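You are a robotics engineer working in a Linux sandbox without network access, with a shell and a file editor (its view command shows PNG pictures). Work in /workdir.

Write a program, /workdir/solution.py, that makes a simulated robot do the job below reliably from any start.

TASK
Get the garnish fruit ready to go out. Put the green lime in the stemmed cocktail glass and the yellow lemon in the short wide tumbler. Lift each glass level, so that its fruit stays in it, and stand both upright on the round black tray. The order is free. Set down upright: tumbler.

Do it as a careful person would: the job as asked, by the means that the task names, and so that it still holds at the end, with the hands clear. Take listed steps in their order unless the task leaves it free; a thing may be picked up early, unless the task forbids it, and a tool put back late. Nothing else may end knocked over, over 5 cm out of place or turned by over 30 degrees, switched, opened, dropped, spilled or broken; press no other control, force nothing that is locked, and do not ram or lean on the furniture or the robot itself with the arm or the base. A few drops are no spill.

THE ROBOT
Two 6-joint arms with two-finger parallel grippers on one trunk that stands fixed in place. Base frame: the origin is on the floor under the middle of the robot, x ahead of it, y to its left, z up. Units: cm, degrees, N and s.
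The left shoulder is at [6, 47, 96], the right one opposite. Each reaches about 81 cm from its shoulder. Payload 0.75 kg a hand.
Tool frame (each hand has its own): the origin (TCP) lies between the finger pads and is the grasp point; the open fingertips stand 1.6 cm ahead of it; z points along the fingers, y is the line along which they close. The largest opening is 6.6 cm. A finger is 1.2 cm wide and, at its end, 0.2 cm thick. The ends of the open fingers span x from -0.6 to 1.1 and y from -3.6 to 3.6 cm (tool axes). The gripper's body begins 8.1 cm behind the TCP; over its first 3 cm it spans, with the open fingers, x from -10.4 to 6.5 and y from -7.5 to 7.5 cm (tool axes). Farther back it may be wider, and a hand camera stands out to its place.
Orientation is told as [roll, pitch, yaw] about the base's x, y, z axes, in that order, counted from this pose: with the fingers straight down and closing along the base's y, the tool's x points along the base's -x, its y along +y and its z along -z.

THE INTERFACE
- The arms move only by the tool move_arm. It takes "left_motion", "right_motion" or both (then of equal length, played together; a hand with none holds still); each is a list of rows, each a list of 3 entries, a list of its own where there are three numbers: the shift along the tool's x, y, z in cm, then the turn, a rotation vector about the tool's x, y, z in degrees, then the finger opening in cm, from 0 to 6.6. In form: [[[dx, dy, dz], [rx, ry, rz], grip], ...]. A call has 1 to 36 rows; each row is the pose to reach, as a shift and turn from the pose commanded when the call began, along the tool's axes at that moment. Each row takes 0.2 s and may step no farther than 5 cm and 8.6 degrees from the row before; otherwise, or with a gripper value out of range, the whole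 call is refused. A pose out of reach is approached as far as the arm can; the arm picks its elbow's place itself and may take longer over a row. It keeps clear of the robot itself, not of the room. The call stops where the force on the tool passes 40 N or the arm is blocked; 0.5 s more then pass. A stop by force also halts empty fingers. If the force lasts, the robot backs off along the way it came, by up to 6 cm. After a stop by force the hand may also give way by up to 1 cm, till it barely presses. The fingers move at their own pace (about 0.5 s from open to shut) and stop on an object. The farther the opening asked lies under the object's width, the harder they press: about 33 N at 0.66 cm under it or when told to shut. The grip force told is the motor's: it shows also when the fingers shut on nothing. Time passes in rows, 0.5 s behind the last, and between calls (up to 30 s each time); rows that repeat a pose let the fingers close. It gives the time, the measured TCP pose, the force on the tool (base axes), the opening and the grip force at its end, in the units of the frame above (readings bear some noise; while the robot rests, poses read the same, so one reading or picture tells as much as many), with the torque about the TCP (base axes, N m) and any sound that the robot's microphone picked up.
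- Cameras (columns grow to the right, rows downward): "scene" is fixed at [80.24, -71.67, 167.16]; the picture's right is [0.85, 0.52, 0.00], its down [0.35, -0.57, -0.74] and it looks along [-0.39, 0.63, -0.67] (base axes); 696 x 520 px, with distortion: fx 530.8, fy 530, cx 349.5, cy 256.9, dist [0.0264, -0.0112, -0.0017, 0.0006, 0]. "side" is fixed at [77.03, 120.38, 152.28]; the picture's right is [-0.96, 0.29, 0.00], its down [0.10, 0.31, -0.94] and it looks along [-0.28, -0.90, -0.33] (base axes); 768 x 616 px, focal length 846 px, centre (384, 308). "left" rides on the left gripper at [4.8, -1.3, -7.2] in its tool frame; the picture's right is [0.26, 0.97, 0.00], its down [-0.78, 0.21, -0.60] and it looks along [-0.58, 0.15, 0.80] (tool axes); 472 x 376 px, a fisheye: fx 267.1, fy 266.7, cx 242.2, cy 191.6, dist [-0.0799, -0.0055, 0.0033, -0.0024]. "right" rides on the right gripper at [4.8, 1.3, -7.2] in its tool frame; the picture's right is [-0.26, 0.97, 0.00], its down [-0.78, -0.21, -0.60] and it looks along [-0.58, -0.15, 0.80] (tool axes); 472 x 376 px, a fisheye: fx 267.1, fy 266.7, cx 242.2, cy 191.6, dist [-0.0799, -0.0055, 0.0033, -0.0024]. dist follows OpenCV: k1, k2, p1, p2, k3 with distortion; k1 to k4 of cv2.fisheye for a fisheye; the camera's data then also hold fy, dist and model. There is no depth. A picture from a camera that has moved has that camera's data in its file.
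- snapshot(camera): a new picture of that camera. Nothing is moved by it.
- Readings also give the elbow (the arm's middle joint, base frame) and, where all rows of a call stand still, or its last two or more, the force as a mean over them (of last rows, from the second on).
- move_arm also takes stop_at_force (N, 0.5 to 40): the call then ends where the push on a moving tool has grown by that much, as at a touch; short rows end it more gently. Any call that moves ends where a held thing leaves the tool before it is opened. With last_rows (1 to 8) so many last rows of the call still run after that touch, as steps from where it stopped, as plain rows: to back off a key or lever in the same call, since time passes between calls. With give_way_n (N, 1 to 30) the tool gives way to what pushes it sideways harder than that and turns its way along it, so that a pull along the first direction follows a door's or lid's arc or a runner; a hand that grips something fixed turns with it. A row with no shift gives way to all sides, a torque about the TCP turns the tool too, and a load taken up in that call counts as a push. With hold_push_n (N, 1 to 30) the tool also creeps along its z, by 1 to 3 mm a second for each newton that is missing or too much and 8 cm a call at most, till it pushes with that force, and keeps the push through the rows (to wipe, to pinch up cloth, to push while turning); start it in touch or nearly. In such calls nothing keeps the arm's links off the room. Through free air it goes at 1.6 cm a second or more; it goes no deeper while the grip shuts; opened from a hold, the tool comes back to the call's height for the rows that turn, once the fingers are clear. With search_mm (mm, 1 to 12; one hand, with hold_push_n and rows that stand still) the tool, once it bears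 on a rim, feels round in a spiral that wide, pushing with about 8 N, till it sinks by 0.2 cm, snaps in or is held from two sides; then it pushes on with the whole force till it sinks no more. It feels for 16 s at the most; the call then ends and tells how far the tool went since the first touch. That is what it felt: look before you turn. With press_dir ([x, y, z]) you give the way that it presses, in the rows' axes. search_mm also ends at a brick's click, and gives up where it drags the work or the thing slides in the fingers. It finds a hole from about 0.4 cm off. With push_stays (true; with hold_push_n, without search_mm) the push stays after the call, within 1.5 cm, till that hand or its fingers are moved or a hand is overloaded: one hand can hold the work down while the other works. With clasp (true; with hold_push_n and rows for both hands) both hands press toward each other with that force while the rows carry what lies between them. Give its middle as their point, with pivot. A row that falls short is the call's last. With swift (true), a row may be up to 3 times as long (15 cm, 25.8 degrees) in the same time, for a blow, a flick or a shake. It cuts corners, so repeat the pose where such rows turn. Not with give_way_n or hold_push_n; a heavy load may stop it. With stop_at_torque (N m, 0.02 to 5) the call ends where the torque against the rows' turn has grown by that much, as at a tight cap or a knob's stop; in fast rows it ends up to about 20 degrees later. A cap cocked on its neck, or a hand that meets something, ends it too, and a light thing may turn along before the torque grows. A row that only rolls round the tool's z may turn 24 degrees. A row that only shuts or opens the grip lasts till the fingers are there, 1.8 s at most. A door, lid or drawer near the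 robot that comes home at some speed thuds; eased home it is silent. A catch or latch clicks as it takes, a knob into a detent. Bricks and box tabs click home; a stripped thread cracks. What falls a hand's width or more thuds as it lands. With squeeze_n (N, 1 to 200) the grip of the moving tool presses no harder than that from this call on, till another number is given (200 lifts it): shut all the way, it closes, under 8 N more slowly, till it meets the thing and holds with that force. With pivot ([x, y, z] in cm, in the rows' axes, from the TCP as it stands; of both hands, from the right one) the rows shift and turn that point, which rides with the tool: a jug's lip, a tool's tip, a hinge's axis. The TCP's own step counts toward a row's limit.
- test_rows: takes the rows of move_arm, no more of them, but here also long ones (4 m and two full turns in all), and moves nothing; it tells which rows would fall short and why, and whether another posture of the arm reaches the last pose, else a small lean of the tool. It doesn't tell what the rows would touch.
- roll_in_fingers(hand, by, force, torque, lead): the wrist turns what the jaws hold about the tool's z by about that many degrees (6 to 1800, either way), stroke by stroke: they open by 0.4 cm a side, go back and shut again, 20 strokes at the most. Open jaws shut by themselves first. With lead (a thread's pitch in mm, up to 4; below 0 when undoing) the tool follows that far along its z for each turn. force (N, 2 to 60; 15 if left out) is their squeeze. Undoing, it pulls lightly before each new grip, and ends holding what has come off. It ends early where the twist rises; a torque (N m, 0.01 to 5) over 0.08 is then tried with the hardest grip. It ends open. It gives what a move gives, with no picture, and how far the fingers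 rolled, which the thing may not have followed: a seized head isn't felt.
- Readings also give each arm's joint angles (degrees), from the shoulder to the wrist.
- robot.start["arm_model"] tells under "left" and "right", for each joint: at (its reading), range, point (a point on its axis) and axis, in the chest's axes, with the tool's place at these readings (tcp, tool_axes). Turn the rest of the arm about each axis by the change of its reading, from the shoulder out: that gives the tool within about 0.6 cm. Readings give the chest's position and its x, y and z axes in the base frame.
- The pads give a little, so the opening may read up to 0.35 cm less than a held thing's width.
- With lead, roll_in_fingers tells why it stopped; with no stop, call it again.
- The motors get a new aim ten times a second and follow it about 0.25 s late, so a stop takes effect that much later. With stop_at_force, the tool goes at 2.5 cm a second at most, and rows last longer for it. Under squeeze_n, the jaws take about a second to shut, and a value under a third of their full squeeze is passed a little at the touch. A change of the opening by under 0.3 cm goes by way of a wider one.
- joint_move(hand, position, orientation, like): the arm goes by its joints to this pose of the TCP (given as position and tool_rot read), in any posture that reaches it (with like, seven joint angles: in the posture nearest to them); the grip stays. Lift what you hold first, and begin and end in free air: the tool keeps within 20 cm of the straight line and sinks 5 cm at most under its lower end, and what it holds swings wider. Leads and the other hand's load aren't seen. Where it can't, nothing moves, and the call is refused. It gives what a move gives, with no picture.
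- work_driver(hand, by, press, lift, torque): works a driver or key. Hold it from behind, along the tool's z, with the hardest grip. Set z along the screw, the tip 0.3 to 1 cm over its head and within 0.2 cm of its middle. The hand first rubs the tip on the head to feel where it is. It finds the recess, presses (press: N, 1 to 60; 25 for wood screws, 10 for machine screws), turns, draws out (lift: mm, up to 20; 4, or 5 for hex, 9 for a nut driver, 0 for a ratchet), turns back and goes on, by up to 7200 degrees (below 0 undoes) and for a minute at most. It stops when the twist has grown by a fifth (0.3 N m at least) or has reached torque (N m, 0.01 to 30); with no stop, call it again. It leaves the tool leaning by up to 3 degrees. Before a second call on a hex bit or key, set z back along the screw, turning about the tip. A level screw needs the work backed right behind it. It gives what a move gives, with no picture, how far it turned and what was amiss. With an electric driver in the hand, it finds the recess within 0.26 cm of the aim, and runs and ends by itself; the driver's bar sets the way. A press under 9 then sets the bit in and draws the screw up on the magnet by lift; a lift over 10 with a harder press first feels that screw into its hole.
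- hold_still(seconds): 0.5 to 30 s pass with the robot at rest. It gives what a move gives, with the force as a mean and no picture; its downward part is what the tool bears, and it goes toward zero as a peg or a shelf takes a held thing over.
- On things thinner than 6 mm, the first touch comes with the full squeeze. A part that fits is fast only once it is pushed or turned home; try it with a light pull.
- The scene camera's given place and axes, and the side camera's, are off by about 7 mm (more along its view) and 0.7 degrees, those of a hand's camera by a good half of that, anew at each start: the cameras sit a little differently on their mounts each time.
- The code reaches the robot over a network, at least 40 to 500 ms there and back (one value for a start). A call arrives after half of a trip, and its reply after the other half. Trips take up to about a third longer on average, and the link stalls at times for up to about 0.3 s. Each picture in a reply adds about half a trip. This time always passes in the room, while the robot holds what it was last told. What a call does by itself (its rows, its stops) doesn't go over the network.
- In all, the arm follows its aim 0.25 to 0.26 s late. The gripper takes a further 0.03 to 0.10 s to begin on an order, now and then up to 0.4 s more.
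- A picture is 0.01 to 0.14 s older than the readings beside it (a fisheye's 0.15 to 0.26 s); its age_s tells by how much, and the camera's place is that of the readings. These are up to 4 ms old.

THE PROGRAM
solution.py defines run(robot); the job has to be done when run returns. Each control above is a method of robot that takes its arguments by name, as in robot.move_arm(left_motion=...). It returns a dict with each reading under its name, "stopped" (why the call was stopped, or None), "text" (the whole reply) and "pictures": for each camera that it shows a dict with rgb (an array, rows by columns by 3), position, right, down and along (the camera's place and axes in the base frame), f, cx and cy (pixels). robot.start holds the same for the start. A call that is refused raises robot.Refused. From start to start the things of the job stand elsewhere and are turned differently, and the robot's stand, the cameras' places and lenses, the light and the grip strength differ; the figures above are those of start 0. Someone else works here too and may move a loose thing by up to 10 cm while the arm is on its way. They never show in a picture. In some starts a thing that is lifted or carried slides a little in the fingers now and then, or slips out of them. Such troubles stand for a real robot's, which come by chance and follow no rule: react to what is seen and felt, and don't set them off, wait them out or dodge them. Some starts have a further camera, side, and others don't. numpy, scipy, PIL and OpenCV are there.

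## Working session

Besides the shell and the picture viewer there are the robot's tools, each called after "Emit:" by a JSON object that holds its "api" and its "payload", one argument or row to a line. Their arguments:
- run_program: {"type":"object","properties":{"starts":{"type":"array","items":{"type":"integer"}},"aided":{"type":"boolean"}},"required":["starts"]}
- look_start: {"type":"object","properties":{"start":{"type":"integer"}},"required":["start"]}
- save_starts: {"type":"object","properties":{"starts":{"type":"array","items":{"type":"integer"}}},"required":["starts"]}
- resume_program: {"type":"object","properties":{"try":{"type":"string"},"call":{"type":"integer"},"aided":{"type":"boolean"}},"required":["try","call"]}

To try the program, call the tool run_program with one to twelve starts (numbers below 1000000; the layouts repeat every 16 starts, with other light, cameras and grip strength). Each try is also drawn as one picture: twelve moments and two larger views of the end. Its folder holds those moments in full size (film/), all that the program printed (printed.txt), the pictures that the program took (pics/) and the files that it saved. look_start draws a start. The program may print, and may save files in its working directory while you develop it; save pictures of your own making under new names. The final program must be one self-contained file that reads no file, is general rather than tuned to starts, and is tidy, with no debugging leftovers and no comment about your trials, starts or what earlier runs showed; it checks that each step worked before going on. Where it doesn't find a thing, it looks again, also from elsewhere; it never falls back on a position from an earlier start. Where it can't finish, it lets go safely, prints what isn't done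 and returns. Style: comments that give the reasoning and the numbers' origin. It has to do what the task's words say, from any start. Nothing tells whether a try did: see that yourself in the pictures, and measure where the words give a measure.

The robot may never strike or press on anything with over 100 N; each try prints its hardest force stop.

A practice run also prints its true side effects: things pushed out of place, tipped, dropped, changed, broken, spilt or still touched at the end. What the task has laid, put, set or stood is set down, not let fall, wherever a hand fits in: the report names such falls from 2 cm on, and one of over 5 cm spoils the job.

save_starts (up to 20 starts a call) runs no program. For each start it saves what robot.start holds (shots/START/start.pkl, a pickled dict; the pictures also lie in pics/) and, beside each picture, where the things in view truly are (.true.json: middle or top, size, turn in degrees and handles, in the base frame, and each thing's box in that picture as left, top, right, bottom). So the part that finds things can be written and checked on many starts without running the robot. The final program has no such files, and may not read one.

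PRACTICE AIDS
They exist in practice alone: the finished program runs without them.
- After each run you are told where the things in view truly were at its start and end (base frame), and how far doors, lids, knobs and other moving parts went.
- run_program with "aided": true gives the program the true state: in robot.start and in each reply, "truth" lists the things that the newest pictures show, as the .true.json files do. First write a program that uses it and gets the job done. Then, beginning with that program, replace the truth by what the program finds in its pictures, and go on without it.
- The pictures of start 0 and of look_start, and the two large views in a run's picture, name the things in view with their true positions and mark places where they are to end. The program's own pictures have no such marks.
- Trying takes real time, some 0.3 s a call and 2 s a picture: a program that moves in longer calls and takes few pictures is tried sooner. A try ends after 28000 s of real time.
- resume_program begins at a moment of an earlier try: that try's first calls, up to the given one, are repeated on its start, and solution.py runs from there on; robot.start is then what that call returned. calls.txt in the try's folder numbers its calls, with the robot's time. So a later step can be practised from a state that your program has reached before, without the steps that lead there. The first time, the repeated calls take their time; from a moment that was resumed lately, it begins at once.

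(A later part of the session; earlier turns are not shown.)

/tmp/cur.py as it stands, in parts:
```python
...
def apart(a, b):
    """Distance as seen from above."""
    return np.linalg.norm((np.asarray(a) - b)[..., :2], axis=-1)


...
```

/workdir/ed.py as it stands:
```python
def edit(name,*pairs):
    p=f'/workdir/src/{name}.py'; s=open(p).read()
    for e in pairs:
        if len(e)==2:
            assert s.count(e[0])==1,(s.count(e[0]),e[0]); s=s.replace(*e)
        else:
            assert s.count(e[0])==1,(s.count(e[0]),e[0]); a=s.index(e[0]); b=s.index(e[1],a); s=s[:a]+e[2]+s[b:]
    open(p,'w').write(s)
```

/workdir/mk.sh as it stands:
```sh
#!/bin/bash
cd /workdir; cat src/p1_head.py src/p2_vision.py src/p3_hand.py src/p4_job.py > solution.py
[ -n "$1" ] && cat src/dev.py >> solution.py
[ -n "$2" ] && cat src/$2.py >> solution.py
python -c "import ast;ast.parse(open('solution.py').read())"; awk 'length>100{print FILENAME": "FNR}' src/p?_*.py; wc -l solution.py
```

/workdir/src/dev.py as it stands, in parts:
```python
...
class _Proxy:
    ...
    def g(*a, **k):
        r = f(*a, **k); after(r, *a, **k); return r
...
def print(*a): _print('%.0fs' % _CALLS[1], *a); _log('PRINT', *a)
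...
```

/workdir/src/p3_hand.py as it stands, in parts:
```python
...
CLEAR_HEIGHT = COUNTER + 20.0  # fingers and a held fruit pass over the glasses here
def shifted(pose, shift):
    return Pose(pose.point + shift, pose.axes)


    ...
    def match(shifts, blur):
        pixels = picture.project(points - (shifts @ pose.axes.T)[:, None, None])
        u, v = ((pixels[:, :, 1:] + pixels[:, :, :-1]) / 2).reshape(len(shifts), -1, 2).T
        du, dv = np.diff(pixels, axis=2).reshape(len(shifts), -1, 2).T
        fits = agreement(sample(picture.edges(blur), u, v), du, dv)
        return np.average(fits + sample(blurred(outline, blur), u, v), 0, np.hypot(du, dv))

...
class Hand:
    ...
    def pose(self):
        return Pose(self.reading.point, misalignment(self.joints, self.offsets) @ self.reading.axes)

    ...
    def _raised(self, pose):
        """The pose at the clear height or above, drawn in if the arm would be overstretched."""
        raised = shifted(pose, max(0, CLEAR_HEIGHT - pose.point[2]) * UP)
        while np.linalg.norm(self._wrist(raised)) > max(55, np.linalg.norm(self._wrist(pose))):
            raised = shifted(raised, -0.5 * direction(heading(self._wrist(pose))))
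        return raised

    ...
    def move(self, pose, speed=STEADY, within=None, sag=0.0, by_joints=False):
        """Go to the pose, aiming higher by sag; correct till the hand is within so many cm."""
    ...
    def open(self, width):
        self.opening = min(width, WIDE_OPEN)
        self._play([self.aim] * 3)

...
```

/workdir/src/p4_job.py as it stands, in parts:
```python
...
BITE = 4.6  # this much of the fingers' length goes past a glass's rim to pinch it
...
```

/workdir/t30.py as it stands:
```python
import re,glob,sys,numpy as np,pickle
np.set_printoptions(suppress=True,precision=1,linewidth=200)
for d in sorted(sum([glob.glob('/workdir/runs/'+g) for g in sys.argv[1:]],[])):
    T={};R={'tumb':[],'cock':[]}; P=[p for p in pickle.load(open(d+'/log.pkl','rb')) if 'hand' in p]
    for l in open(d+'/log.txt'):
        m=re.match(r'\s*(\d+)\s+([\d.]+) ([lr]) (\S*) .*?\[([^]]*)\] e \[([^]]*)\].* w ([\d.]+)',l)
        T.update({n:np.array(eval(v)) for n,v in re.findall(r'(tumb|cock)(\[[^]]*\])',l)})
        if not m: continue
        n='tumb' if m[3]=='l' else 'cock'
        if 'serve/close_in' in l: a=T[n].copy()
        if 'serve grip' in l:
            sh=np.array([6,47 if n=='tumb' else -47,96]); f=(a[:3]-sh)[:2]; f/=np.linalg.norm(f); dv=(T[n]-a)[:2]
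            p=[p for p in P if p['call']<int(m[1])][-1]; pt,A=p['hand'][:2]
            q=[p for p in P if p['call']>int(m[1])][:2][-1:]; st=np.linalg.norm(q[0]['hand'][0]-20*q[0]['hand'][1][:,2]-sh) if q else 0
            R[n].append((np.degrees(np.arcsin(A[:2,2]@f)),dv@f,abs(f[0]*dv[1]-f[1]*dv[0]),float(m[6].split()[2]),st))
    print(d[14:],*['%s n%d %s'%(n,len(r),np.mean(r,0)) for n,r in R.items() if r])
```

Emit:
{"api": "run_program", "payload": {
  "starts": [0,5,2000,2001,2005,6],
  "aided": true
}}

```text
start 0: the program ran to its end; ended at 877 s after 724 calls; force stops 0; side effects: none; picture: runs/038_start0/film.png
truly, at the start (base frame, cm): lime middle [48.1, -21.9, 92.3], turned 10.0 degrees; cocktail glass middle [64.2, -32.6, 97.0], turned 32.0 degrees; lemon middle [53.8, 31.3, 92.8], turned -168.0 degrees; tumbler middle [66.7, 25.4, 94.6], turned 123.0 degrees; round tray middle [56.0, 0.0, 91.3], turned -90.0 degrees; plastic cup middle [50.0, 66.0, 94.4], turned -90.0 degrees; sponge middle [47.0, -66.0, 91.6]; plastic cup middle [46.0, 76.0, 94.4], turned 60.0 degrees; plastic cup middle [61.0, 66.0, 94.4], turned 10.0 degrees; plastic cup middle [57.0, 75.0, 94.4], turned -40.0 degrees
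truly, at the end (base frame, cm): lime middle [63.1, -31.8, 101.6], turned 23.0 degrees; cocktail glass middle [63.0, -31.8, 97.0], turned 43.0 degrees; lemon middle [67.9, 25.6, 94.2], turned 160.0 degrees; tumbler middle [67.9, 25.6, 94.6], turned 119.0 degrees; round tray middle [56.0, 0.0, 91.3], turned -90.0 degrees; sponge middle [47.0, -66.0, 91.6]; plastic cup middle [50.0, 66.0, 94.4], turned -90.0 degrees; plastic cup middle [46.0, 76.0, 94.4], turned 60.0 degrees; plastic cup middle [61.0, 66.0, 94.4], turned 10.0 degrees; plastic cup middle [57.0, 75.0, 94.4], turned -40.0 degrees
truly, parts that move: lane two send button slides from 0 (shut) to 2 (open) mm: -0 at the start, -0 to -0 on the way, -0 at the end; lane three send button slides from 0 (shut) to 2 (open) mm: -0 at the start, -0 to -0 on the way, -0 at the end; lane five send button slides from 0 (shut) to 2 (open) mm: -0 at the start, -0 to -0 on the way, -0 at the end; lane four send button slides from 0 (shut) to 2 (open) mm: -0 at the start, -0 to -0 on the way, -0 at the end; lane one send button slides from 0 (shut) to 2 (open) mm: -0 at the start, -0 to -0 on the way, -0 at the end; lane six send button slides from 0 (shut) to 2 (open) mm: -0 at the start, -0 to -0 on the way, -0 at the end
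877s T 2.0 w0.7:1.1/9 1.5 w0.7:1.0/7 1.3 w0.5:0.3/1 1.7 w0.6:0.3/1 2.0 w0.7:0.3/1 2.0 w0.8:0.6/3 2.1 w0.7:0.8/4 1.7 w0.8:0.7/4 2.0 w0.7:0.3/1 2.2 w0.9:1.5/11
877s C 3.2 w0.8:0.7/8MOVED1.1 3.0 w0.7:0.4/5MOVED0.8 3.2 w0.8:0.7/7MOVED1.0 3.0 w0.7:0.4/5 BLOCK 3.1 w0.7:0.5/6MOVED0.7 3.2 w0.7:0.5/5MOVED0.7 2.9 w0.7:0.5/5 BLOCK 3.2 w0.7:0.4/5MOVED0.7

start 5: the program ran to its end; ended at 933 s after 630 calls; force stops 0; side effects: none; picture: runs/038_start5/film.png
truly, at the start (base frame, cm): lime middle [46.5, -37.4, 92.3], turned 6.0 degrees; cocktail glass middle [58.0, -34.9, 97.0], turned -58.0 degrees; lemon middle [52.5, 33.9, 92.8], turned 69.0 degrees; tumbler middle [66.2, 35.1, 94.7], turned 10.0 degrees; round tray middle [51.3, 1.0, 91.2], turned -26.0 degrees; plastic cup middle [50.0, 66.0, 94.4], turned -90.0 degrees; sponge middle [47.0, -66.0, 91.6]; plastic cup middle [46.0, 76.0, 94.4], turned 60.0 degrees; plastic cup middle [61.0, 66.0, 94.4], turned 10.0 degrees; plastic cup middle [57.0, 75.0, 94.4], turned -40.0 degrees
truly, at the end (base frame, cm): lime middle [57.5, -35.8, 101.4], turned -27.0 degrees; cocktail glass middle [57.4, -36.0, 97.0], turned -74.0 degrees; lemon middle [67.9, 36.1, 95.0], turned -117.0 degrees; tumbler middle [68.0, 35.7, 94.7], turned 17.0 degrees; round tray middle [51.3, 1.0, 91.2], turned -26.0 degrees; sponge middle [47.0, -66.0, 91.6]; plastic cup middle [50.0, 66.0, 94.4], turned -90.0 degrees; plastic cup middle [46.0, 76.0, 94.4], turned 60.0 degrees; plastic cup middle [61.0, 66.0, 94.4], turned 10.0 degrees; plastic cup middle [57.0, 75.0, 94.4], turned -40.0 degrees
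truly, parts that move: lane two send button slides from 0 (shut) to 2 (open) mm: -0 at the start, -0 to 1.7 on the way, 1.4 at the end; lane three send button slides from 0 (shut) to 2 (open) mm: -0 at the start, -0 to -0 on the way, -0 at the end; lane five send button slides from 0 (shut) to 2 (open) mm: -0 at the start, -0 to -0 on the way, -0 at the end; lane four send button slides from 0 (shut) to 2 (open) mm: -0 at the start, -0 to -0 on the way, -0 at the end; lane one send button slides from 0 (shut) to 2 (open) mm: -0 at the start, -0 to -0 on the way, -0 at the end; shaker lid turns from 0 (shut) to 100 (open) degrees: 100 at the start, 100 to 100 on the way, 100 at the end; lane two cup carrier slides from 0 (shut) to 480 (open) mm: 283.7 at the start, 217.5 to 478.3 on the way, 217.5 at the end; lane six send button slides from 0 (shut) to 2 (open) mm: -0 at the start, -0 to -0 on the way, -0 at the end
933s T 2.6 w0.5 OUT 3.4 w0.7:0.2/1 BLOCK BLOCK 1.9 w0.4 OUT BLOCK BLOCK BLOCK BLOCK BLOCK
933s C 3.2 w0.7:0.4/5 2.7 w0.5:0.3/4 3.2 w0.7:1.0/3 3.3 w0.6:0.3/5 3.4 w0.7:0.7/4 3.0 w0.6:0.1/3 3.2 w0.6:1.0/6MOVED0.9 3.3 w0.7:0.3/5 3.3 w0.8:0.6/7MOVED0.7 BLOCK

start 2000: the program ran to its end; ended at 948 s after 764 calls; force stops 0; side effects: none; picture: runs/038_start2000/film.png
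truly, at the start (base frame, cm): lime middle [48.1, -21.9, 92.3], turned 10.0 degrees; cocktail glass middle [64.2, -32.6, 97.0], turned 32.0 degrees; lemon middle [53.8, 31.3, 92.8], turned -168.0 degrees; tumbler middle [66.7, 25.4, 94.6], turned 123.0 degrees; round tray middle [56.0, 0.0, 91.3], turned -90.0 degrees; plastic cup middle [50.0, 66.0, 94.4], turned -90.0 degrees; sponge middle [47.0, -66.0, 91.6]; plastic cup middle [46.0, 76.0, 94.4], turned 60.0 degrees; plastic cup middle [61.0, 66.0, 94.4], turned 10.0 degrees; plastic cup middle [57.0, 75.0, 94.4], turned -40.0 degrees
truly, at the end (base frame, cm): lime middle [63.6, -32.3, 101.6], turned 4.0 degrees; cocktail glass middle [63.6, -31.8, 97.0], turned 34.0 degrees; lemon middle [67.4, 25.1, 94.2], turned 154.0 degrees; tumbler middle [67.4, 25.2, 94.6], turned 129.0 degrees; round tray middle [56.0, 0.0, 91.3], turned -90.0 degrees; sponge middle [47.0, -66.0, 91.6]; plastic cup middle [50.0, 66.0, 94.4], turned -90.0 degrees; plastic cup middle [46.0, 76.0, 94.4], turned 60.0 degrees; plastic cup middle [61.0, 66.0, 94.4], turned 10.0 degrees; plastic cup middle [57.0, 75.0, 94.4], turned -40.0 degrees
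truly, parts that move: lane two send button slides from 0 (shut) to 2 (open) mm: -0 at the start, -0 to -0 on the way, -0 at the end; lane three send button slides from 0 (shut) to 2 (open) mm: -0 at the start, -0 to -0 on the way, -0 at the end; lane five send button slides from 0 (shut) to 2 (open) mm: -0 at the start, -0 to -0 on the way, -0 at the end; lane four send button slides from 0 (shut) to 2 (open) mm: -0 at the start, -0 to -0 on the way, -0 at the end; lane one send button slides from 0 (shut) to 2 (open) mm: -0 at the start, -0 to -0 on the way, -0 at the end; lane six send button slides from 0 (shut) to 2 (open) mm: -0 at the start, -0 to -0 on the way, -0 at the end
948s T 2.4 w0.9:0.3/2 1.3 w0.7:0.3/1 1.5 w0.7:0.4/3 1.4 w0.6:0.2/0 1.7 w0.7:0.2/3 1.9 w0.8:0.5/3 1.8 w0.7:0.8/5 1.4 w0.6:0.4/2 1.6 w0.7:0.3/3 2.0 w0.8:0.5/3
948s C 3.2 w0.8:0.9/10MOVED0.8 3.1 w0.8:0.4/5 3.2 w0.9:0.9/10MOVED1.3 3.1 w0.7:0.4/5 3.1 w0.8:1.0/9MOVED1.2 3.0 w0.7:0.3/5 3.2 w0.8:1.0/9MOVED1.1 3.0 w0.7:0.4/5 3.1 w0.8:0.9/9MOVED1.1 2.9 w0.7:0.4/4

start 2001: the program ran to its end; ended at 725 s after 601 calls; force stops 0; side effects: none; picture: runs/038_start2001/film.png
truly, at the start (base frame, cm): lime middle [46.0, -32.0, 92.3], turned -112.0 degrees; cocktail glass middle [56.9, -26.2, 97.0], turned -164.0 degrees; lemon middle [37.4, 28.9, 92.8], turned -125.0 degrees; tumbler middle [62.1, 28.0, 94.6], turned -86.0 degrees; round tray middle [48.2, 3.6, 91.2], turned -87.0 degrees; sponge middle [42.0, -61.0, 91.6]; plastic cup middle [45.0, 71.0, 94.4], turned -90.0 degrees; plastic cup middle [56.0, 71.0, 94.4], turned 10.0 degrees; plastic cup middle [41.0, 81.0, 94.4], turned 60.0 degrees
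truly, at the end (base frame, cm): lime middle [55.5, -25.9, 101.6], turned 0.0 degrees; cocktail glass middle [55.4, -25.6, 97.0], turned 177.0 degrees; lemon middle [60.7, 36.6, 94.9], turned -120.0 degrees; tumbler middle [60.6, 36.5, 94.6], turned -70.0 degrees; round tray middle [48.2, 3.6, 91.2], turned -87.0 degrees; sponge middle [42.0, -61.0, 91.6]; plastic cup middle [45.0, 71.0, 94.4], turned -90.0 degrees; plastic cup middle [41.0, 81.0, 94.4], turned 60.0 degrees; plastic cup middle [56.0, 71.0, 94.4], turned 10.0 degrees
truly, parts that move: lane two send button slides from 0 (shut) to 2 (open) mm: -0 at the start, -0 to -0 on the way, -0 at the end; lane three send button slides from 0 (shut) to 2 (open) mm: -0 at the start, -0 to -0 on the way, -0 at the end; lane five send button slides from 0 (shut) to 2 (open) mm: -0 at the start, -0 to -0 on the way, -0 at the end; lane four send button slides from 0 (shut) to 2 (open) mm: -0 at the start, -0 to -0 on the way, -0 at the end; lane one send button slides from 0 (shut) to 2 (open) mm: -0 at the start, -0 to -0 on the way, -0 at the end; lane six send button slides from 0 (shut) to 2 (open) mm: -0 at the start, -0 to -0 on the way, -0 at the end
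725s T 3.1 w0.7:0.1/2 3.6 w0.7:0.1/3 3.3 w0.7:3.7/9 3.2 w0.7:0.2/2 2.7 w0.6 OUT the left hand is held up the left hand is held up the left hand is held up BLOCK the left hand is held up
725s C 3.6 w0.7:0.6/7 BLOCK 3.6 w0.7:0.4/5 BLOCK 3.6 w0.7:0.3/4 BLOCK 3.7 w0.7:0.4/5 BLOCK 3.7 w0.7:0.4/4 3.6 w0.7:0.4/4

start 2005: the program ran to its end; ended at 988 s after 748 calls; force stops 0; side effects: none; picture: runs/038_start2005/film.png
truly, at the start (base frame, cm): lime middle [46.5, -37.4, 92.3], turned 6.0 degrees; cocktail glass middle [58.0, -34.9, 97.0], turned -58.0 degrees; lemon middle [52.5, 33.9, 92.8], turned 69.0 degrees; tumbler middle [66.2, 35.1, 94.7], turned 10.0 degrees; round tray middle [51.3, 1.0, 91.2], turned -26.0 degrees; plastic cup middle [50.0, 66.0, 94.4], turned -90.0 degrees; sponge middle [47.0, -66.0, 91.6]; plastic cup middle [46.0, 76.0, 94.4], turned 60.0 degrees; plastic cup middle [61.0, 66.0, 94.4], turned 10.0 degrees; plastic cup middle [57.0, 75.0, 94.4], turned -40.0 degrees
truly, at the end (base frame, cm): lime middle [57.0, -33.4, 101.5], turned 37.0 degrees; cocktail glass middle [57.2, -34.0, 97.0], turned -58.0 degrees; lemon middle [67.7, 33.2, 95.0], turned -170.0 degrees; tumbler middle [67.6, 33.3, 94.7], turned 11.0 degrees; round tray middle [51.3, 1.0, 91.2], turned -26.0 degrees; sponge middle [47.0, -66.0, 91.6]; plastic cup middle [50.0, 66.0, 94.4], turned -90.0 degrees; plastic cup middle [46.0, 76.0, 94.4], turned 60.0 degrees; plastic cup middle [61.0, 66.0, 94.4], turned 10.0 degrees; plastic cup middle [57.0, 75.0, 94.4], turned -40.0 degrees
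truly, parts that move: lane two send button slides from 0 (shut) to 2 (open) mm: -0 at the start, -0 to 1.5 on the way, -0 at the end; lane three send button slides from 0 (shut) to 2 (open) mm: -0 at the start, -0 to -0 on the way, -0 at the end; lane four send button slides from 0 (shut) to 2 (open) mm: -0 at the start, -0 to -0 on the way, -0 at the end; lane five send button slides from 0 (shut) to 2 (open) mm: -0 at the start, -0 to -0 on the way, -0 at the end; lane one send button slides from 0 (shut) to 2 (open) mm: -0 at the start, -0 to -0 on the way, -0 at the end; shaker lid turns from 0 (shut) to 100 (open) degrees: 100 at the start, 100 to 100 on the way, 100 at the end; lane two cup carrier slides from 0 (shut) to 480 (open) mm: 280.1 at the start, 252.5 to 478.3 on the way, 258.6 at the end; lane six send button slides from 0 (shut) to 2 (open) mm: -0 at the start, -0 to -0 on the way, -0 at the end
988s T 3.0 w0.7:1.0/8 2.9 w0.7:0.4/4 3.0 w0.8:0.8/7 3.0 w0.7:0.5/4 BLOCK 3.1 w0.7:0.2/0 3.0 w0.7:0.1/2 3.2 w0.7:0.4/5 3.1 w0.8:1.2/12 3.4 w0.8:1.4/12
988s C 3.3 w0.7:0.4/4 3.5 w0.7:0.4/6 3.4 w0.7:0.4/6MOVED0.7 3.4 w0.7:0.3/4 BLOCK 3.4 w0.7:0.7/4 3.2 w0.7:0.4/5 3.4 w0.7:0.3/5 2.6 w0.5:0.1/1 3.4 w0.7:0.3/5

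start 6: the program ran to its end; ended at 1059 s after 713 calls; force stops 0; side effects: none; picture: runs/038_start6/film.png
truly, at the start (base frame, cm): lime middle [34.5, -31.6, 92.3], turned 120.0 degrees; cocktail glass middle [46.6, -31.4, 97.0], turned -57.0 degrees; lemon middle [35.7, 33.5, 92.8], turned -144.0 degrees; tumbler middle [41.2, 19.5, 94.6], turned 61.0 degrees; round tray middle [41.0, -5.0, 91.3], turned -90.0 degrees; plastic cup middle [35.0, 61.0, 94.4], turned -90.0 degrees; plastic cup middle [46.0, 61.0, 94.4], turned 10.0 degrees; plastic cup middle [31.0, 71.0, 94.4], turned 60.0 degrees; plastic cup middle [42.0, 70.0, 94.4], turned -40.0 degrees; sponge middle [32.0, -71.0, 91.6]; lane five send button middle [57.9, -39.4, 90.2], slid to -0.0 (shut 0.0, open 0.2); lane one send button middle [60.0, 53.7, 90.2], slid to -0.0 (shut 0.0, open 0.2); lane two send button middle [57.1, 30.2, 90.2], slid to -0.0 (shut 0.0, open 0.2); tall glass middle [35.0, 84.0, 97.5], turned -90.0 degrees; lane six send button middle [61.3, -62.7, 90.2], slid to -0.0 (shut 0.0, open 0.2)
truly, at the end (base frame, cm): lime middle [46.0, -30.5, 101.5], turned 12.0 degrees; cocktail glass middle [46.1, -30.3, 97.0], turned -49.0 degrees; lemon middle [41.2, 20.5, 95.0], turned -97.0 degrees; tumbler middle [41.3, 20.2, 94.6], turned 57.0 degrees; round tray middle [41.0, -5.0, 91.3], turned -90.0 degrees; plastic cup middle [35.0, 61.0, 94.4], turned -90.0 degrees; plastic cup middle [46.0, 61.0, 94.4], turned 10.0 degrees; plastic cup middle [31.0, 71.0, 94.4], turned 60.0 degrees; sponge middle [32.0, -71.0, 91.6]; plastic cup middle [42.0, 70.0, 94.4], turned -40.0 degrees; lane five send button middle [57.9, -39.4, 90.2], slid to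 -0.0 (shut 0.0, open 0.2); lane one send button middle [60.0, 53.7, 90.2], slid to -0.0 (shut 0.0, open 0.2); lane two send button middle [57.1, 30.2, 90.2], slid to -0.0 (shut 0.0, open 0.2); tall glass middle [35.0, 84.0, 97.5], turned -90.0 degrees; lane six send button middle [61.3, -62.7, 90.2], slid to -0.0 (shut 0.0, open 0.2)
truly, parts that move: lane five send button slides from 0 (shut) to 2 (open) mm: -0 at the start, -0 to -0 on the way, -0 at the end; lane one send button slides from 0 (shut) to 2 (open) mm: -0 at the start, -0 to -0 on the way, -0 at the end; lane two send button slides from 0 (shut) to 2 (open) mm: -0 at the start, -0 to -0 on the way, -0 at the end; lane six send button slides from 0 (shut) to 2 (open) mm: -0 at the start, -0 to -0 on the way, -0 at the end; lane three send button slides from 0 (shut) to 2 (open) mm: -0 at the start, -0 to -0 on the way, -0 at the end; lane four send button slides from 0 (shut) to 2 (open) mm: -0 at the start, -0 to -0 on the way, -0 at the end
1059s T 3.0 w0.3:0.1/3 3.9 w0.4:0.1/1 2.7 w0.4:0.3/2 3.8 w0.5:0.0/1 2.9 w0.4:0.1/1 3.7 w0.5:0.2/1 BLOCK 3.7 w0.5:0.1/1 BLOCK 3.7 w0.5:0.1/1
1059s C BLOCK 3.7 w0.6:0.3/4 BLOCK 3.7 w0.6:0.2/4 BLOCK 3.9 w0.7:1.1/1 3.5 w0.7:0.2/4 3.9 w0.7:0.4/5 BLOCK 3.8 w0.7:0.2/4
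```

```bash
cd /workdir && python t30.py '038*'; n=$(grep -n "left the" runs/038_start2001/log.txt | head -1 | cut -d: -f1); sed -n "$((n-2)),$((n+32))p" runs/038_start2001/log.txt | cut -c1-175; echo;  n=$(grep -n "left the" runs/038_start5/log.txt | sed -n 2p | cut -d: -f1); sed -n "$((n-1)),$((n+36))p" runs/038_start5/log.txt | cut -c1-175
```

```text
038_start0 tumb n10 [42.9 -0.1  0.2  0.6 56. ] cock n8 [30.8 -0.1  0.2  0.3 52.6]
038_start2000 tumb n10 [45.  -0.1  0.2  0.6 56.4] cock n10 [30.7 -0.1  0.3  0.3 53.3]
038_start2001 tumb n5 [33.1  0.   0.1  0.7 50.9] cock n6 [28.1  0.1  0.1  0.4 51.2]
038_start2005 tumb n9 [43.5  0.2  0.3  0.5 55.4] cock n9 [27.8  0.1  0.2  0.3 50.3]
038_start5 tumb n3 [40.7  0.5  0.1  0.7 47.2] cock n9 [27.7 -0.1  0.2  0.2 49.9]
038_start6 tumb n8 [20.1  0.   0.   0.2 53.6] cock n6 [14.5  0.1  0.   0.4 50.2]
226 265.4 l serve/hold_over  2 [ 64.1  31.2 102.1] e [-0.1  0.3 -0.5] F29 w 0.46 q [ 6 56 -8] lemo[63.0, 27.9, 99.0, 94] tumb[62.9, 27.8, 98.7, 3] 
227 267.0 l serve/hold_over  5 [ 60.7  35.3 102.7] e [-0.1 -0.2 -0.4] F23 w 1.15 q [ 6 52 -9] lemo[61.4, 34.1, 96.0, 92] tumb[61.4, 34.3, 95.7, 30] 
228 268.3 l serve/hold_over  5 [ 61.9  34.4 102.2] e [-2.1  3.  -0.8] F24 w 0.0 q [ 6 53 -8] lemo[60.7, 36.6, 94.9, 89] tumb[60.6, 36.5, 94.6, 0] stopped in row 4 (left hand):
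229 269.5 l serve open 3 [ 61.8  34.6 102.4] e [-0.1  0.2  0.2] F16 w 1.2 q [ 6 53 -9]  
230 272.5 l serve  12 [ 58.6  36.  111.7] e [-0.8  0.2  1.8] F8 w 1.2 q [ 6 64 -8]  
232 274.2 l close_in/find_glass  5 [ 55.4  33.2 111.9] e [-0.5  0.4  1.9] F22 w 1.2 q [-4 79  0]  
233 275.6 l close_in/find_glass  4 [ 55.8  33.  108.6] e [-0.7  0.3  1.8] F11 w 1.2 q [-5 74  0]  
234 275.6    P37 hand tumbler 0.40(+0.10) err [-0.18 -0.    0.08]
235 277.2 l close_in/find_glass  4 [ 56.3  37.2 111.8] e [-0.7  0.2  1.8] F23 w 1.2 q [-5 79  0]  
236 278.6 l close_in/find_glass  4 [ 56.8  37.1 108.9] e [-0.7  0.3  2.1] F10 w 1.2 q [-4 74  0]  
237 278.6    P38 hand tumbler 0.42(+0.18) err [-0.27  0.09  0.12]
238 280.3 l serve/close_in  4 [ 58.5  33.2 107.4] e [-0.6  0.4  2.1] F24 w 2.4 q [-6 74  5]  
239 281.9 l serve/close_in  5 [ 58.6  33.1 104.2] e [-0.5  0.3  2. ] F25 w 2.4 q [-7 68  6]  
240 283.3 l serve/close_in  4 [ 59.1  33.  102.3] e [-0.4  0.6  2. ] F9 w 2.4 q [-7 65  6]  
241 283.3    P39 hand tumbler 0.53(+0.18) err [-0.13  0.03  0.07]
242 284.6 l serve  2 [ 59.1  33.  102.2] e [-0.5  0.2  2.3] F4 w 2.4 q [-7 65  6]  
243 286.0 l serve open 3 [ 59.1  33.1 102.1] e [-0.5  0.3  2.2] F8 w 1.2 q [-7 65  6]  
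244 289.4 l serve  14 [ 56.8  33.5 111.7] e [-0.7  0.5  2.1] F11 w 1.2 q [-7 78  6]  
246 290.9 l close_in/find_glass  4 [ 56.7  38.6 112. ] e [-0.6  0.3  2. ] F20 w 1.2 q [ 4 80 -3]  
247 292.3 l close_in/find_glass  4 [ 57.1  38.5 109. ] e [-0.8  0.3  2.3] F18 w 1.2 q [ 4 74 -3]  
248 292.3    P40 hand tumbler 0.46(+0.18) err [-0.37  0.05  0.21]
249 294.0 l serve/close_in  4 [ 60.1  40.8 107.2] e [-0.5  0.2  2. ] F25 w 2.4 q [ 5 74 -7]  
250 295.6 l serve/close_in  5 [ 60.1  40.8 104.3] e [-0.5  0.3  2.1] F27 w 2.4 q [ 6 69 -8]  
252 297.3 l close_in/find_glass  5 [ 57.5  41.4 111.8] e [-0.6  0.5  1.8] F9 w 2.4 q [ 6 77 -8]  
253 298.4 l close_in/find_glass  3 [ 56.6  38.8 112. ] e [-0.5  0.6  2. ] F12 w 2.4 q [ 4 78 -4]  
254 299.8 l close_in/find_glass  4 [ 56.9  38.6 109.1] e [-0.7  0.4  2.4] F15 w 2.4 q [ 4 74 -4]  
255 299.8    P41 hand tumbler 0.45(+0.18) err [-0.39 -0.    0.13]
256 301.5 l serve/close_in  4 [ 60.   40.7 107.2] e [-0.5  0.2  2. ] F25 w 2.4 q [ 5 74 -7]  
257 303.1 l serve/close_in  5 [ 60.1  40.8 104.4] e [-0.4  0.3  2.2] F23 w 2.4 q [ 6 69 -8]  
259 304.8 l close_in/find_glass  5 [ 57.8  41.2 111.9] e [-0.7  0.2  1.9] F9 w 2.4 q [ 6 78 -7]  
260 306.0 l close_in/find_glass  3 [ 56.5  38.7 111.9] e [-0.6  0.5  1.9] F25 w 2.4 q [ 4 79 -4]  
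261 307.4 l close_in/find_glass  4 [ 57.   38.7 109.3] e [-0.6  0.5  2.6] F12 w 2.4 q [ 4 74 -4]  
262 307.4    P42 hand tumbler 0.45(+0.18) err [-0.29  0.01  0.11]
263 309.0 l serve/close_in  4 [ 60.1  40.9 107.3] e [-0.4  0.4  2.1] F27 w 2.4 q [ 6 74 -7]  
264 310.6 l serve/close_in  5 [ 59.9  40.9 103.9] e [-0.6  0.4  1.8] F27 w 2.4 q [ 6 68 -8]  

173 262.5    P36 hand lemon err [ 0.45  0.66 -0.61] yaw -39 rise 50/93 mis 0.014
175 266.0 l serve/hold_over  7 [ 68.9  38.5 103.6] e [-0.   0.2  0.9] F9 w 0.0 q [ 12  49 -11] lemo[67.8, 36.3, 95.0, 93] tumb[68.0, 35.8, 94.7, 2] stopped in row 7 (left hand
176 267.4 l serve open 3 [ 68.9  38.5 103.6] e [0. 0. 0.] F14 w 1.2 q [ 12  49 -11]  
177 270.6 l serve  12 [ 65.2  39.4 112. ] e [-0.4 -0.1  0.9] F9 w 1.2 q [ 12  59 -11]  
179 272.8 l close_in/find_glass  4 [ 59.7  36.4 110.8] e [-0.4  0.2  0.8] F20 w 1.2 q [ 2 46 -4]  
180 274.6 l close_in/find_glass  5 [ 59.8  36.3 105.4] e [-0.3  0.1  0.7] F8 w 1.2 q [ 0 37 -2]  
181 274.6    P37 hand tumbler 0.25(+0.10) err [ 0.58  1.16 -0.48]
183 277.4 l close_in/find_glass  3 [ 60.3  38.7 105.2] e [-0.4 -0.2  0.5] F13 w 1.2 q [ 0 37 -2]  
184 277.4    P39 hand tumbler 0.36(+0.18) err [ 0.41  1.02 -0.46]
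185 280.3 l serve/close_in  7 [ 66.   33.2 105.4] e [-0.2  0.   0.9] F22 w 2.4 q [-5 43  5]  
186 282.2 l serve/close_in  5 [ 66.   33.2 102.4] e [-0.2 -0.   0.8] F8 w 2.4 q [-5 39  6]  
187 283.6 l serve/close_in  3 [ 66.2  33.2 101.6] e [-0.2 -0.1  0.9] F7 w 2.4 q [-5 38  6]  
188 283.6    P40 hand tumbler 0.46(+0.18) err [ 0.34  1.22 -0.48]
189 285.9 l serve  4 [ 67.2  33.  100.2] e [-0.2 -0.2  0.9] F19 w 2.4 q [-6 37  7]  
190 287.3 l serve  3 [67.5 33.1 99.2] e [-0.1 -0.3  0.9] F8 w 2.4 q [-6 35  7]  
191 288.7 l serve open 3 [67.5 33.2 99.1] e [-0.1 -0.2  0.8] F5 w 1.0 q [-6 35  7]  
192 289.9 l serve  2 [67.6 33.2 98.9] e [-0.2 -0.2  1. ] F13 w 1.0 q [-6 35  7]  
193 291.2 l serve  2 [67.5 33.3 99.1] e [-0.1 -0.   0.8] F20 w 1.0 q [-6 35  7]  
194 293.5 l serve open 3 [67.4 33.2 99.1] e [-0.2 -0.1  0.8] F1 w 1.2 q [-6 36  7]  
195 296.9 l serve  13 [ 63.2  33.8 106.9] e [-0.2  0.2  0.3] F9 w 1.2 q [-6 44  7]  
197 298.9 l close_in/find_glass  3 [ 62.9  33.9 110.8] e [-0.3  0.1  0.8] F9 w 1.2 q [-5 49  6]  
198 300.7 l close_in/find_glass  4 [ 60.3  38.8 110.7] e [-0.3 -0.1  0.7] F21 w 1.2 q [ 8 47 -6]  
199 302.6 l close_in/find_glass  5 [ 60.3  38.9 105.3] e [-0.3 -0.1  0.6] F7 w 1.2 q [10 36 -9]  
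200 302.6    P41 hand tumbler 0.38(+0.18) err [ 0.52  0.93 -0.32]
201 305.2 l serve/close_in  6 [ 67.2  40.9 105.7] e [-0.3 -0.1  0.9] F22 w 2.4 q [ 13  44 -12]  
202 307.0 l serve/close_in  5 [ 67.2  40.9 102.7] e [-0.3 -0.1  0.9] F8 w 2.4 q [ 14  38 -14]  
203 308.5 l serve/close_in  3 [ 67.5  40.9 101.7] e [-0.2 -0.2  0.8] F7 w 2.4 q [ 15  37 -15]  
204 308.5    P42 hand tumbler 0.46(+0.18) err [ 0.82  0.42 -0.35]
205 311.1 l serve  4 [ 68.6  40.6 100.4] e [-0.2  0.1  0.9] F20 w 2.4 q [ 14  36 -14]  
206 312.5 l serve  3 [68.9 40.6 99.4] e [-0.1  0.1  0.9] F8 w 2.4 q [ 14  34 -14]  
207 314.1 l serve open 3 [68.8 40.5 99.3] e [-0.2  0.1  0.8] F7 w 1.0 q [ 14  34 -14]  
208 315.4 l serve  2 [69.  40.4 99. ] e [-0.2  0.   0.8] F22 w 1.0 q [ 14  35 -14]  
209 316.6 l serve  2 [69.2 40.4 98.8] e [-0.2  0.   1. ] F21 w 1.0 q [ 14  35 -14]  
210 317.8 l serve  2 [69.2 40.2 99.1] e [ 0.  -0.1  0.9] F17 w 1.0 q [ 15  35 -15]  
211 320.5 l serve open 3 [69.2 40.3 99.1] e [ 0.  -0.1  1. ] F3 w 1.2 q [ 15  35 -15]  
212 324.0 l serve  13 [ 65.   41.1 107.5] e [-0.2 -0.1  0.8] F17 w 1.2 q [ 14  42 -14]  
214 326.0 l close_in/find_glass  3 [ 64.8  41.1 110.9] e [-0.3  0.   0.9] F8 w 1.2 q [ 13  47 -12]  
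215 327.6 l close_in/find_glass  4 [ 60.8  37.6 110.8] e [-0.2  0.1  0.8] F20 w 1.2 q [ 1 47 -3]  
```

```bash
cd /workdir && grep -h "stopped in" runs/0[23]*/log.txt | grep -v PRINT | sed 's/.*stopped in/stopped in/' | sed 's/row [0-9]*/row N/; s/left hand\|right hand/hand/' | sort | uniq -c; python - <<'E'
import re,glob,numpy as np
np.set_printoptions(suppress=True,precision=1,linewidth=200)
for d in sorted(glob.glob('/workdir/runs/0[23]*')):
    try: L=[l for l in open(d+'/log.txt') if re.match(r'\s*\d+\s+[\d.]+ [lr] ',l)]
    except FileNotFoundError: continue
    E=lambda l:np.array(re.search(r' e \[([^]]*)\]',l)[1].split(),float)
    for i,l in enumerate(L):
        if 'stopped in' in l:
            s=l.split()[2]; f=lambda ls:[E(x) for x in ls if x.split()[2]==s and ('find_glass' in x or 'reach_fruit' in x)]
            b=f(L[:i])[-8:]; a=f(L[i+1:])[:8]
            print(d[14:],l.split()[3],re.search(r' (\d+) \[',l)[1],re.search(r'row \d+',l)[0],'F' if 'force on' in l else 'L',E(l),'next',E(L[i+1]),'bias',np.mean(a,0)-np.mean(b,0) if a else None)
E
```

```text
     13 stopped in row N (hand): the force on the tool passed its limit at 40 N (the readings are from after the stop); the commanded pose is now the measured one
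     10 stopped in row N (hand): the held thing left the tool; the commanded pose is now the measured one
      1 stopped in row N (hand): the held thing left the tool; the commanded pose is now the measured one heard: click
      2 stopped in row N (hand): the held thing left the tool; the commanded pose is now the measured one heard: thud
021_start108 find_glass/find_glass 8 row 7 L [ 2.8  4.1 -1.1] next [-0.3  0.4  0.3] bias [-0.3  0.2  0.9]
027_start1006 close_in/find_glass 33 row 26 L [3.  4.9 0.1] next [-0.3  0.2  0.5] bias [-0.1  0.1  0.9]
028_start108 27 27 row 20 L [ 4.6  0.  -0.7] next [ 0.3 -0.1  0.1] bias [0.1 0.3 0.2]
028_start5 16 16 row 9 L [-4.1 -6.5  0.9] next [ 0.  -0.   0.3] bias [-0.3  0.4  0.3]
035_start0 serve 4 row 4 L [-0.3  0.1  2.1] next [-0.2  0.   1.1] bias [ 1.  -0.5  1.4]
035_start106 serve/hold_over 3 row 3 L [-0.4 -0.  -0.1] next [ 0.1  0.  -0. ] bias [-0.2  0.   0.4]
035_start106 serve/hold_over 4 row 3 L [ 2.1  2.5 -0. ] next [-0.  0.  0.] bias [0.1 0.1 0.1]
035_start2001 serve/hold_over 5 row 5 L [ 0.8 -1.7  0.4] next [-0.  -0.2 -0. ] bias None
036_start0 serve/hold_over 5 row 4 F [ 2.8 -3.7 -4.1] next [ 0.1 -0.   0.5] bias [ 0.  -0.3  0.7]
036_start0 serve/hold_over 6 row 4 F [ 3.7 -4.3 -3.2] next [-0.  -0.3  0.6] bias [-0.1 -0.   0.3]
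036_start0 serve/hold_over 7 row 4 F [ 5.3 -4.5 -3. ] next [-0.  -0.1  0.9] bias [-0.2  0.2  0.3]
036_start0 serve/hold_over 7 row 4 F [ 6.3 -4.4 -3.3] next [ 0.  -0.2  0.7] bias [-0.2  0.3  0.3]
036_start0 serve/hold_over 8 row 8 L [ 0.3 -0.1  1. ] next [-0.   0.   0.6] bias [-0.3  0.3  0.5]
036_start0 serve/hold_over 3 row 3 F [-0.3  0.  -0.1] next [-0.1  0.   1.6] bias [-0.2  0.2  0.4]
036_start2000 serve/hold_over 5 row 4 F [ 2.6 -3.4 -3.9] next [ 0.1 -0.3  0.6] bias [ 0.1 -0.2  0.8]
036_start2000 serve/hold_over 6 row 4 F [ 4.1 -4.2 -3.6] next [ 0.  -0.2  0.6] bias [-0.1  0.1  0.1]
036_start2000 serve/hold_over 6 row 4 F [ 5.2 -4.4 -3.8] next [-0.   0.   0.7] bias [-0.1  0.2  0.1]
036_start2000 serve/hold_over 6 row 4 F [ 3.8 -3.8 -3.2] next [-0.  -0.2  0.5] bias [ 0.1 -0.  -0. ]
036_start2000 serve/hold_over 6 row 3 F [ 4.4 -4.2 -3.4] next [-0.  -0.2  0.9] bias [ 0.1 -0.1 -0.1]
036_start2000 serve/hold_over 7 row 4 F [ 5.6 -4.8 -3.5] next [0.2 0.  0.6] bias [ 0.1 -0.1 -0. ]
036_start2000 serve/hold_over 7 row 4 F [ 6.8 -4.4 -4. ] next [-0.  -0.2  0.8] bias None
036_start5 serve/hold_over 5 row 2 L [ 4.2 -3.9 -1.8] next [-0.1 -0.   1. ] bias [-0.2 -0.1  0.9]
037_start0 serve/hold_over 6 row 4 F [ 3.5 -3.7 -4.1] next [0.  0.1 0.5] bias [-0.1 -0.1  0.8]
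038_start2001 serve/hold_over 5 row 4 L [-2.1  3.  -0.8] next [-0.1  0.2  0.2] bias [-0.6  0.4  1.9]
038_start5 serve/hold_over 5 row 5 L [ 0.  -0.1  0.3] next [-0.2  0.   0.8] bias [-0.2  0.1  0.6]
038_start5 serve/hold_over 7 row 7 L [-0.   0.2  0.9] next [0. 0. 0.] bias [-0.  -0.1  0.1]
```

```bash
cd /workdir && cat > t33.py <<'E'
import re,glob,sys,numpy as np
np.set_printoptions(suppress=True,precision=1,linewidth=200)
ES=[]
for d in sorted(sum([glob.glob('/workdir/runs/'+g) for g in sys.argv[1:]],[])):
    T={};R={}; prev=None
    for l in open(d+'/log.txt'):
        m=re.match(r'\s*(\d+)\s+([\d.]+) ([lr]) (\S*) .*?\[([^]]*)\] e \[([^]]*)\].* w ([\d.]+)',l)
        old=dict(T)
        T.update({n:np.array(eval(v)) for n,v in re.findall(r'(tumb|cock)(\[[^]]*\])',l)})
        if ' hand ' in l and prev and 'find_glass' in prev[4] and prev[3]=='r': ES.append(np.array(prev[6].split(),float))
        if not m: continue
        prev=m
        n='tumb' if m[3]=='l' else 'cock'; p=np.array(m[5].split(),float)
        if 'serve grip' in l:
            sh=np.array([6,47 if n=='tumb' else -47,96]); f=(old[n][:3]-sh)[:2]; f/=np.linalg.norm(f); s=np.array([-f[1],f[0]]); side=np.sign((p-old[n][:3])[:2]@s); s=s*side
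            r0=old[n][:3]-p; g=T[n][:3]-p-r0; k=0; g=[g[:2]@f,g[:2]@s,T[n][3]]
        if 'serve/hold_over' in l:
            k+=1
            if k==3:
                v=T[n][:3]-p-r0
                if v[2]>-.8: R.setdefault((n,int(side)),[]).append([*g,v[:2]@f,v[:2]@s,T[n][3]])
    print(d[14:],*['%s%+d %s'%(*n,np.mean(r,0)) for n,r in sorted(R.items())])
ES=np.array(ES); print(ES.mean(0).round(2).tolist(),ES.std(0).round(2).tolist(),np.percentile(np.linalg.norm(ES,axis=1),[50,90,99,100]))
E
python t33.py '037*' '038*'
```

```text
037_start0 cock-1 [-0.1  0.2  0.  -0.3  0.7  7. ] cock+1 [-0.   0.1  0.  -0.2  0.3  4.2] tumb-1 [ 0.4 -0.   1.   0.6  0.1  3. ] tumb+1 [ 0.   0.   0.3  0.4 -0.   2.7]
037_start11 cock-1 [ 0.   0.1  0.2 -0.1  0.5  5.2] cock+1 [ 0.   0.2  0.8 -0.1  0.5  5. ] tumb-1 [ 0.1  0.   1.4 -0.1  0.1  2.6] tumb+1 [0.2 0.1 0.8 0.4 0.  1.2]
037_start2000 cock-1 [-0.1  0.1  0.  -0.2  0.8  8. ] cock+1 [-0.1  0.2  0.  -0.1  0.3  4.4] tumb-1 [ 0.  -0.   0.8  0.2  0.2  2.6] tumb+1 [0.  0.  0.  0.1 0.  2. ]
037_start2001 cock-1 [-0.1  0.3  0.  -0.2  0.6  5. ] cock+1 [-0.   0.3  0.   0.   0.1  6. ] tumb-1 [ 0.   0.1  0.6 -0.2  0.1  1. ] tumb+1 [ 0.3 -0.   0.5  0.4 -0.   1.5]
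037_start2005 cock-1 [-0.   0.1  0.4 -0.1  0.5  5. ] cock+1 [-0.   0.2  0.2 -0.3  0.2  4. ] tumb-1 [ 0.1 -0.   1.4  0.  -0.   1.8] tumb+1 [ 0.3 -0.1  1.5  0.5  0.2  1. ]
037_start3 cock-1 [-0.   0.1  0.5  0.   0.5  6. ] cock+1 [ 0.   0.1  0.5 -0.1  0.3  3. ] tumb-1 [ 0.   0.1  1.6 -0.1  0.2  3.2] tumb+1 [ 0.1 -0.   0.2  0.2 -0.   1.2]
037_start5 cock-1 [-0.   0.2  0.  -0.1  0.6  4.2] cock+1 [-0.   0.2  0.  -0.4  0.4  5.8] tumb-1 [ 0.1  0.1  1.8 -0.   0.   1.2] tumb+1 [ 0.5 -0.1  1.8  0.6  0.2  0.5]
037_start6 cock-1 [-0.1  0.1  0.6  0.1  0.4  5.6] cock+1 [0.  0.  0.  0.1 0.2 3.8] tumb-1 [-0.   0.2  2.  -0.1  0.2  3. ] tumb+1 [0.2 0.1 0.5 0.1 0.1 0.2]
038_start0 cock-1 [-0.   0.1  1.  -0.2  0.7  6.7] cock+1 [-0.1  0.2  0.  -0.4  0.4  5.2] tumb-1 [-0.   0.   0.6  0.5  0.1  5. ] tumb+1 [-0.1  0.1  1.6  0.4  0.1  2.8]
038_start2000 cock-1 [-0.1  0.2  0.5 -0.2  1.   9.5] cock+1 [-0.1  0.2  0.  -0.1  0.5  4.8] tumb-1 [-0.2 -0.   1.2 -0.   0.1  1.6] tumb+1 [0.  0.1 0.6 0.2 0.1 3.2]
038_start2001 cock-1 [ 0.   0.1  0.4 -0.2  0.4  5. ] cock+1 [ 0.4  0.1  1.  -0.   0.2  4. ] tumb-1 [ 0.   0.1  1.  -0.   0.1  2. ] tumb+1 [0.2 0.2 1.  0.2 0.2 3. ]
038_start2005 cock-1 [ 0.1  0.2  1.  -0.   0.5  4. ] cock+1 [ 0.1  0.2  1.  -0.2  0.2  4.8] tumb-1 [ 0.2  0.   3.   0.5 -0.1  4.4] tumb+1 [0.1 0.  1.8 1.  0.2 6.5]
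038_start5 cock-1 [-0.1  0.2  0.4  0.2  0.4  5. ] cock+1 [-0.1  0.3  0.8 -0.4  0.5  4.2] tumb-1 [0.  0.  0.  0.4 0.1 1. ]
038_start6 cock-1 [0.  0.  0.  0.  0.4 4. ] cock+1 [0.1 0.  0.2 0.2 0.1 3.6] tumb-1 [-0.1 -0.   0.8 -0.2  0.1  1.2] tumb+1 [0.2 0.1 1.  0.2 0.  2. ]
[-0.05, 0.02, -0.07] [0.12, 0.14, 0.15] [0.2 0.4 0.5 0.5]
```

```bash
cd /workdir && for s in 5 2005; do grep -n "heard\|serve grip" runs/038_start$s/log.txt | head -3 | cut -c1-200; done; python - <<'E'
from ed import edit
edit('p3_hand',
("        if apart(pose.point, self.pose.point) < 3 and swing < 20:","    def lower_to_touch",
'''        at_hand = apart(pose.point, self.pose.point) < 3 and swing < 20
        if not at_hand:
            if self.height < CLEAR_HEIGHT - 2.5:
                self.move(self._raised(self.pose), speed)
            self.move(self._raised(pose), speed, by_joints=True)
        if at_hand or pose.point[2] < CLEAR_HEIGHT:
            self.move(pose)
        # After a stop, the command is known only to 2 cm.  Here the free hand shows how it stands.
        error = self.reading.point - self.aim.point
        if not self.holding and np.linalg.norm(error) > 0.5:  # friction leaves less
            self.aim, self.command = shifted(self.aim, error), shifted(self.command, error)

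'''))
edit('p2_vision',("pinch=(5.2, 4.6)","pinch=(5.2, 5.0)"))
edit('p4_job',("max(0.85 * self.bite, 0.65 * BITE)","max(0.9 * self.bite, 0.6 * BITE)"))
E
grep -n "left the" runs/038_start2001/calls.txt | head; sed -n 1,3p runs/038_start2001/calls.txt; ./mk.sh dev inj4
```

```text
68: 75 123.5 l serve grip 5 [68.4 39.2 98.2] e [0.2 0.2 0.7] F23 w 0.52 q [ 13  40 -14] lemo[67.2, 35.1, 95.3, 89] tumb[67.3, 34.8, 94.8, 4] 
94:103 164.3 l serve grip 5 [65.7 39.8 97.2] e [-0.2  0.1  0.8] F6 w 0.66 q [-3 49  3]  
156:172 262.5 l serve grip 5 [68.  38.8 98.8] e [-0.1  0.   0.7] F9 w 0.42 q [ 13  41 -13] tumb[67.0, 34.4, 94.7, 2] 
67: 74 113.5 l serve grip 5 [68.4 39.1 97.8] e [0.1 0.1 0.8] F14 w 0.72 q [ 14  39 -14] lemo[67.2, 35.0, 95.5, 86] tumb[66.8, 34.9, 94.8, 3] 
80: 90 134.7 l serve  12 [ 64.8  40.  106.1] e [-0.  -0.2  0.3] F9 w 1.22 q [ 12  50 -13] lemo[67.9, 34.8, 95.1, 74] tumb[67.7, 34.8, 94.7, 2]  heard: click
95:107 155.6 l serve grip 5 [68.3 32.2 97.9] e [0.  0.1 0.3] F21 w 0.68 q [-6 36  7] lemo[68.3, 34.4, 95.1, 67] tumb[68.2, 34.6, 94.8, 3] 
1 0.5 s snapshot
2 4.1 s move_arm
3 4.2 s snapshot
1578 solution.py
```

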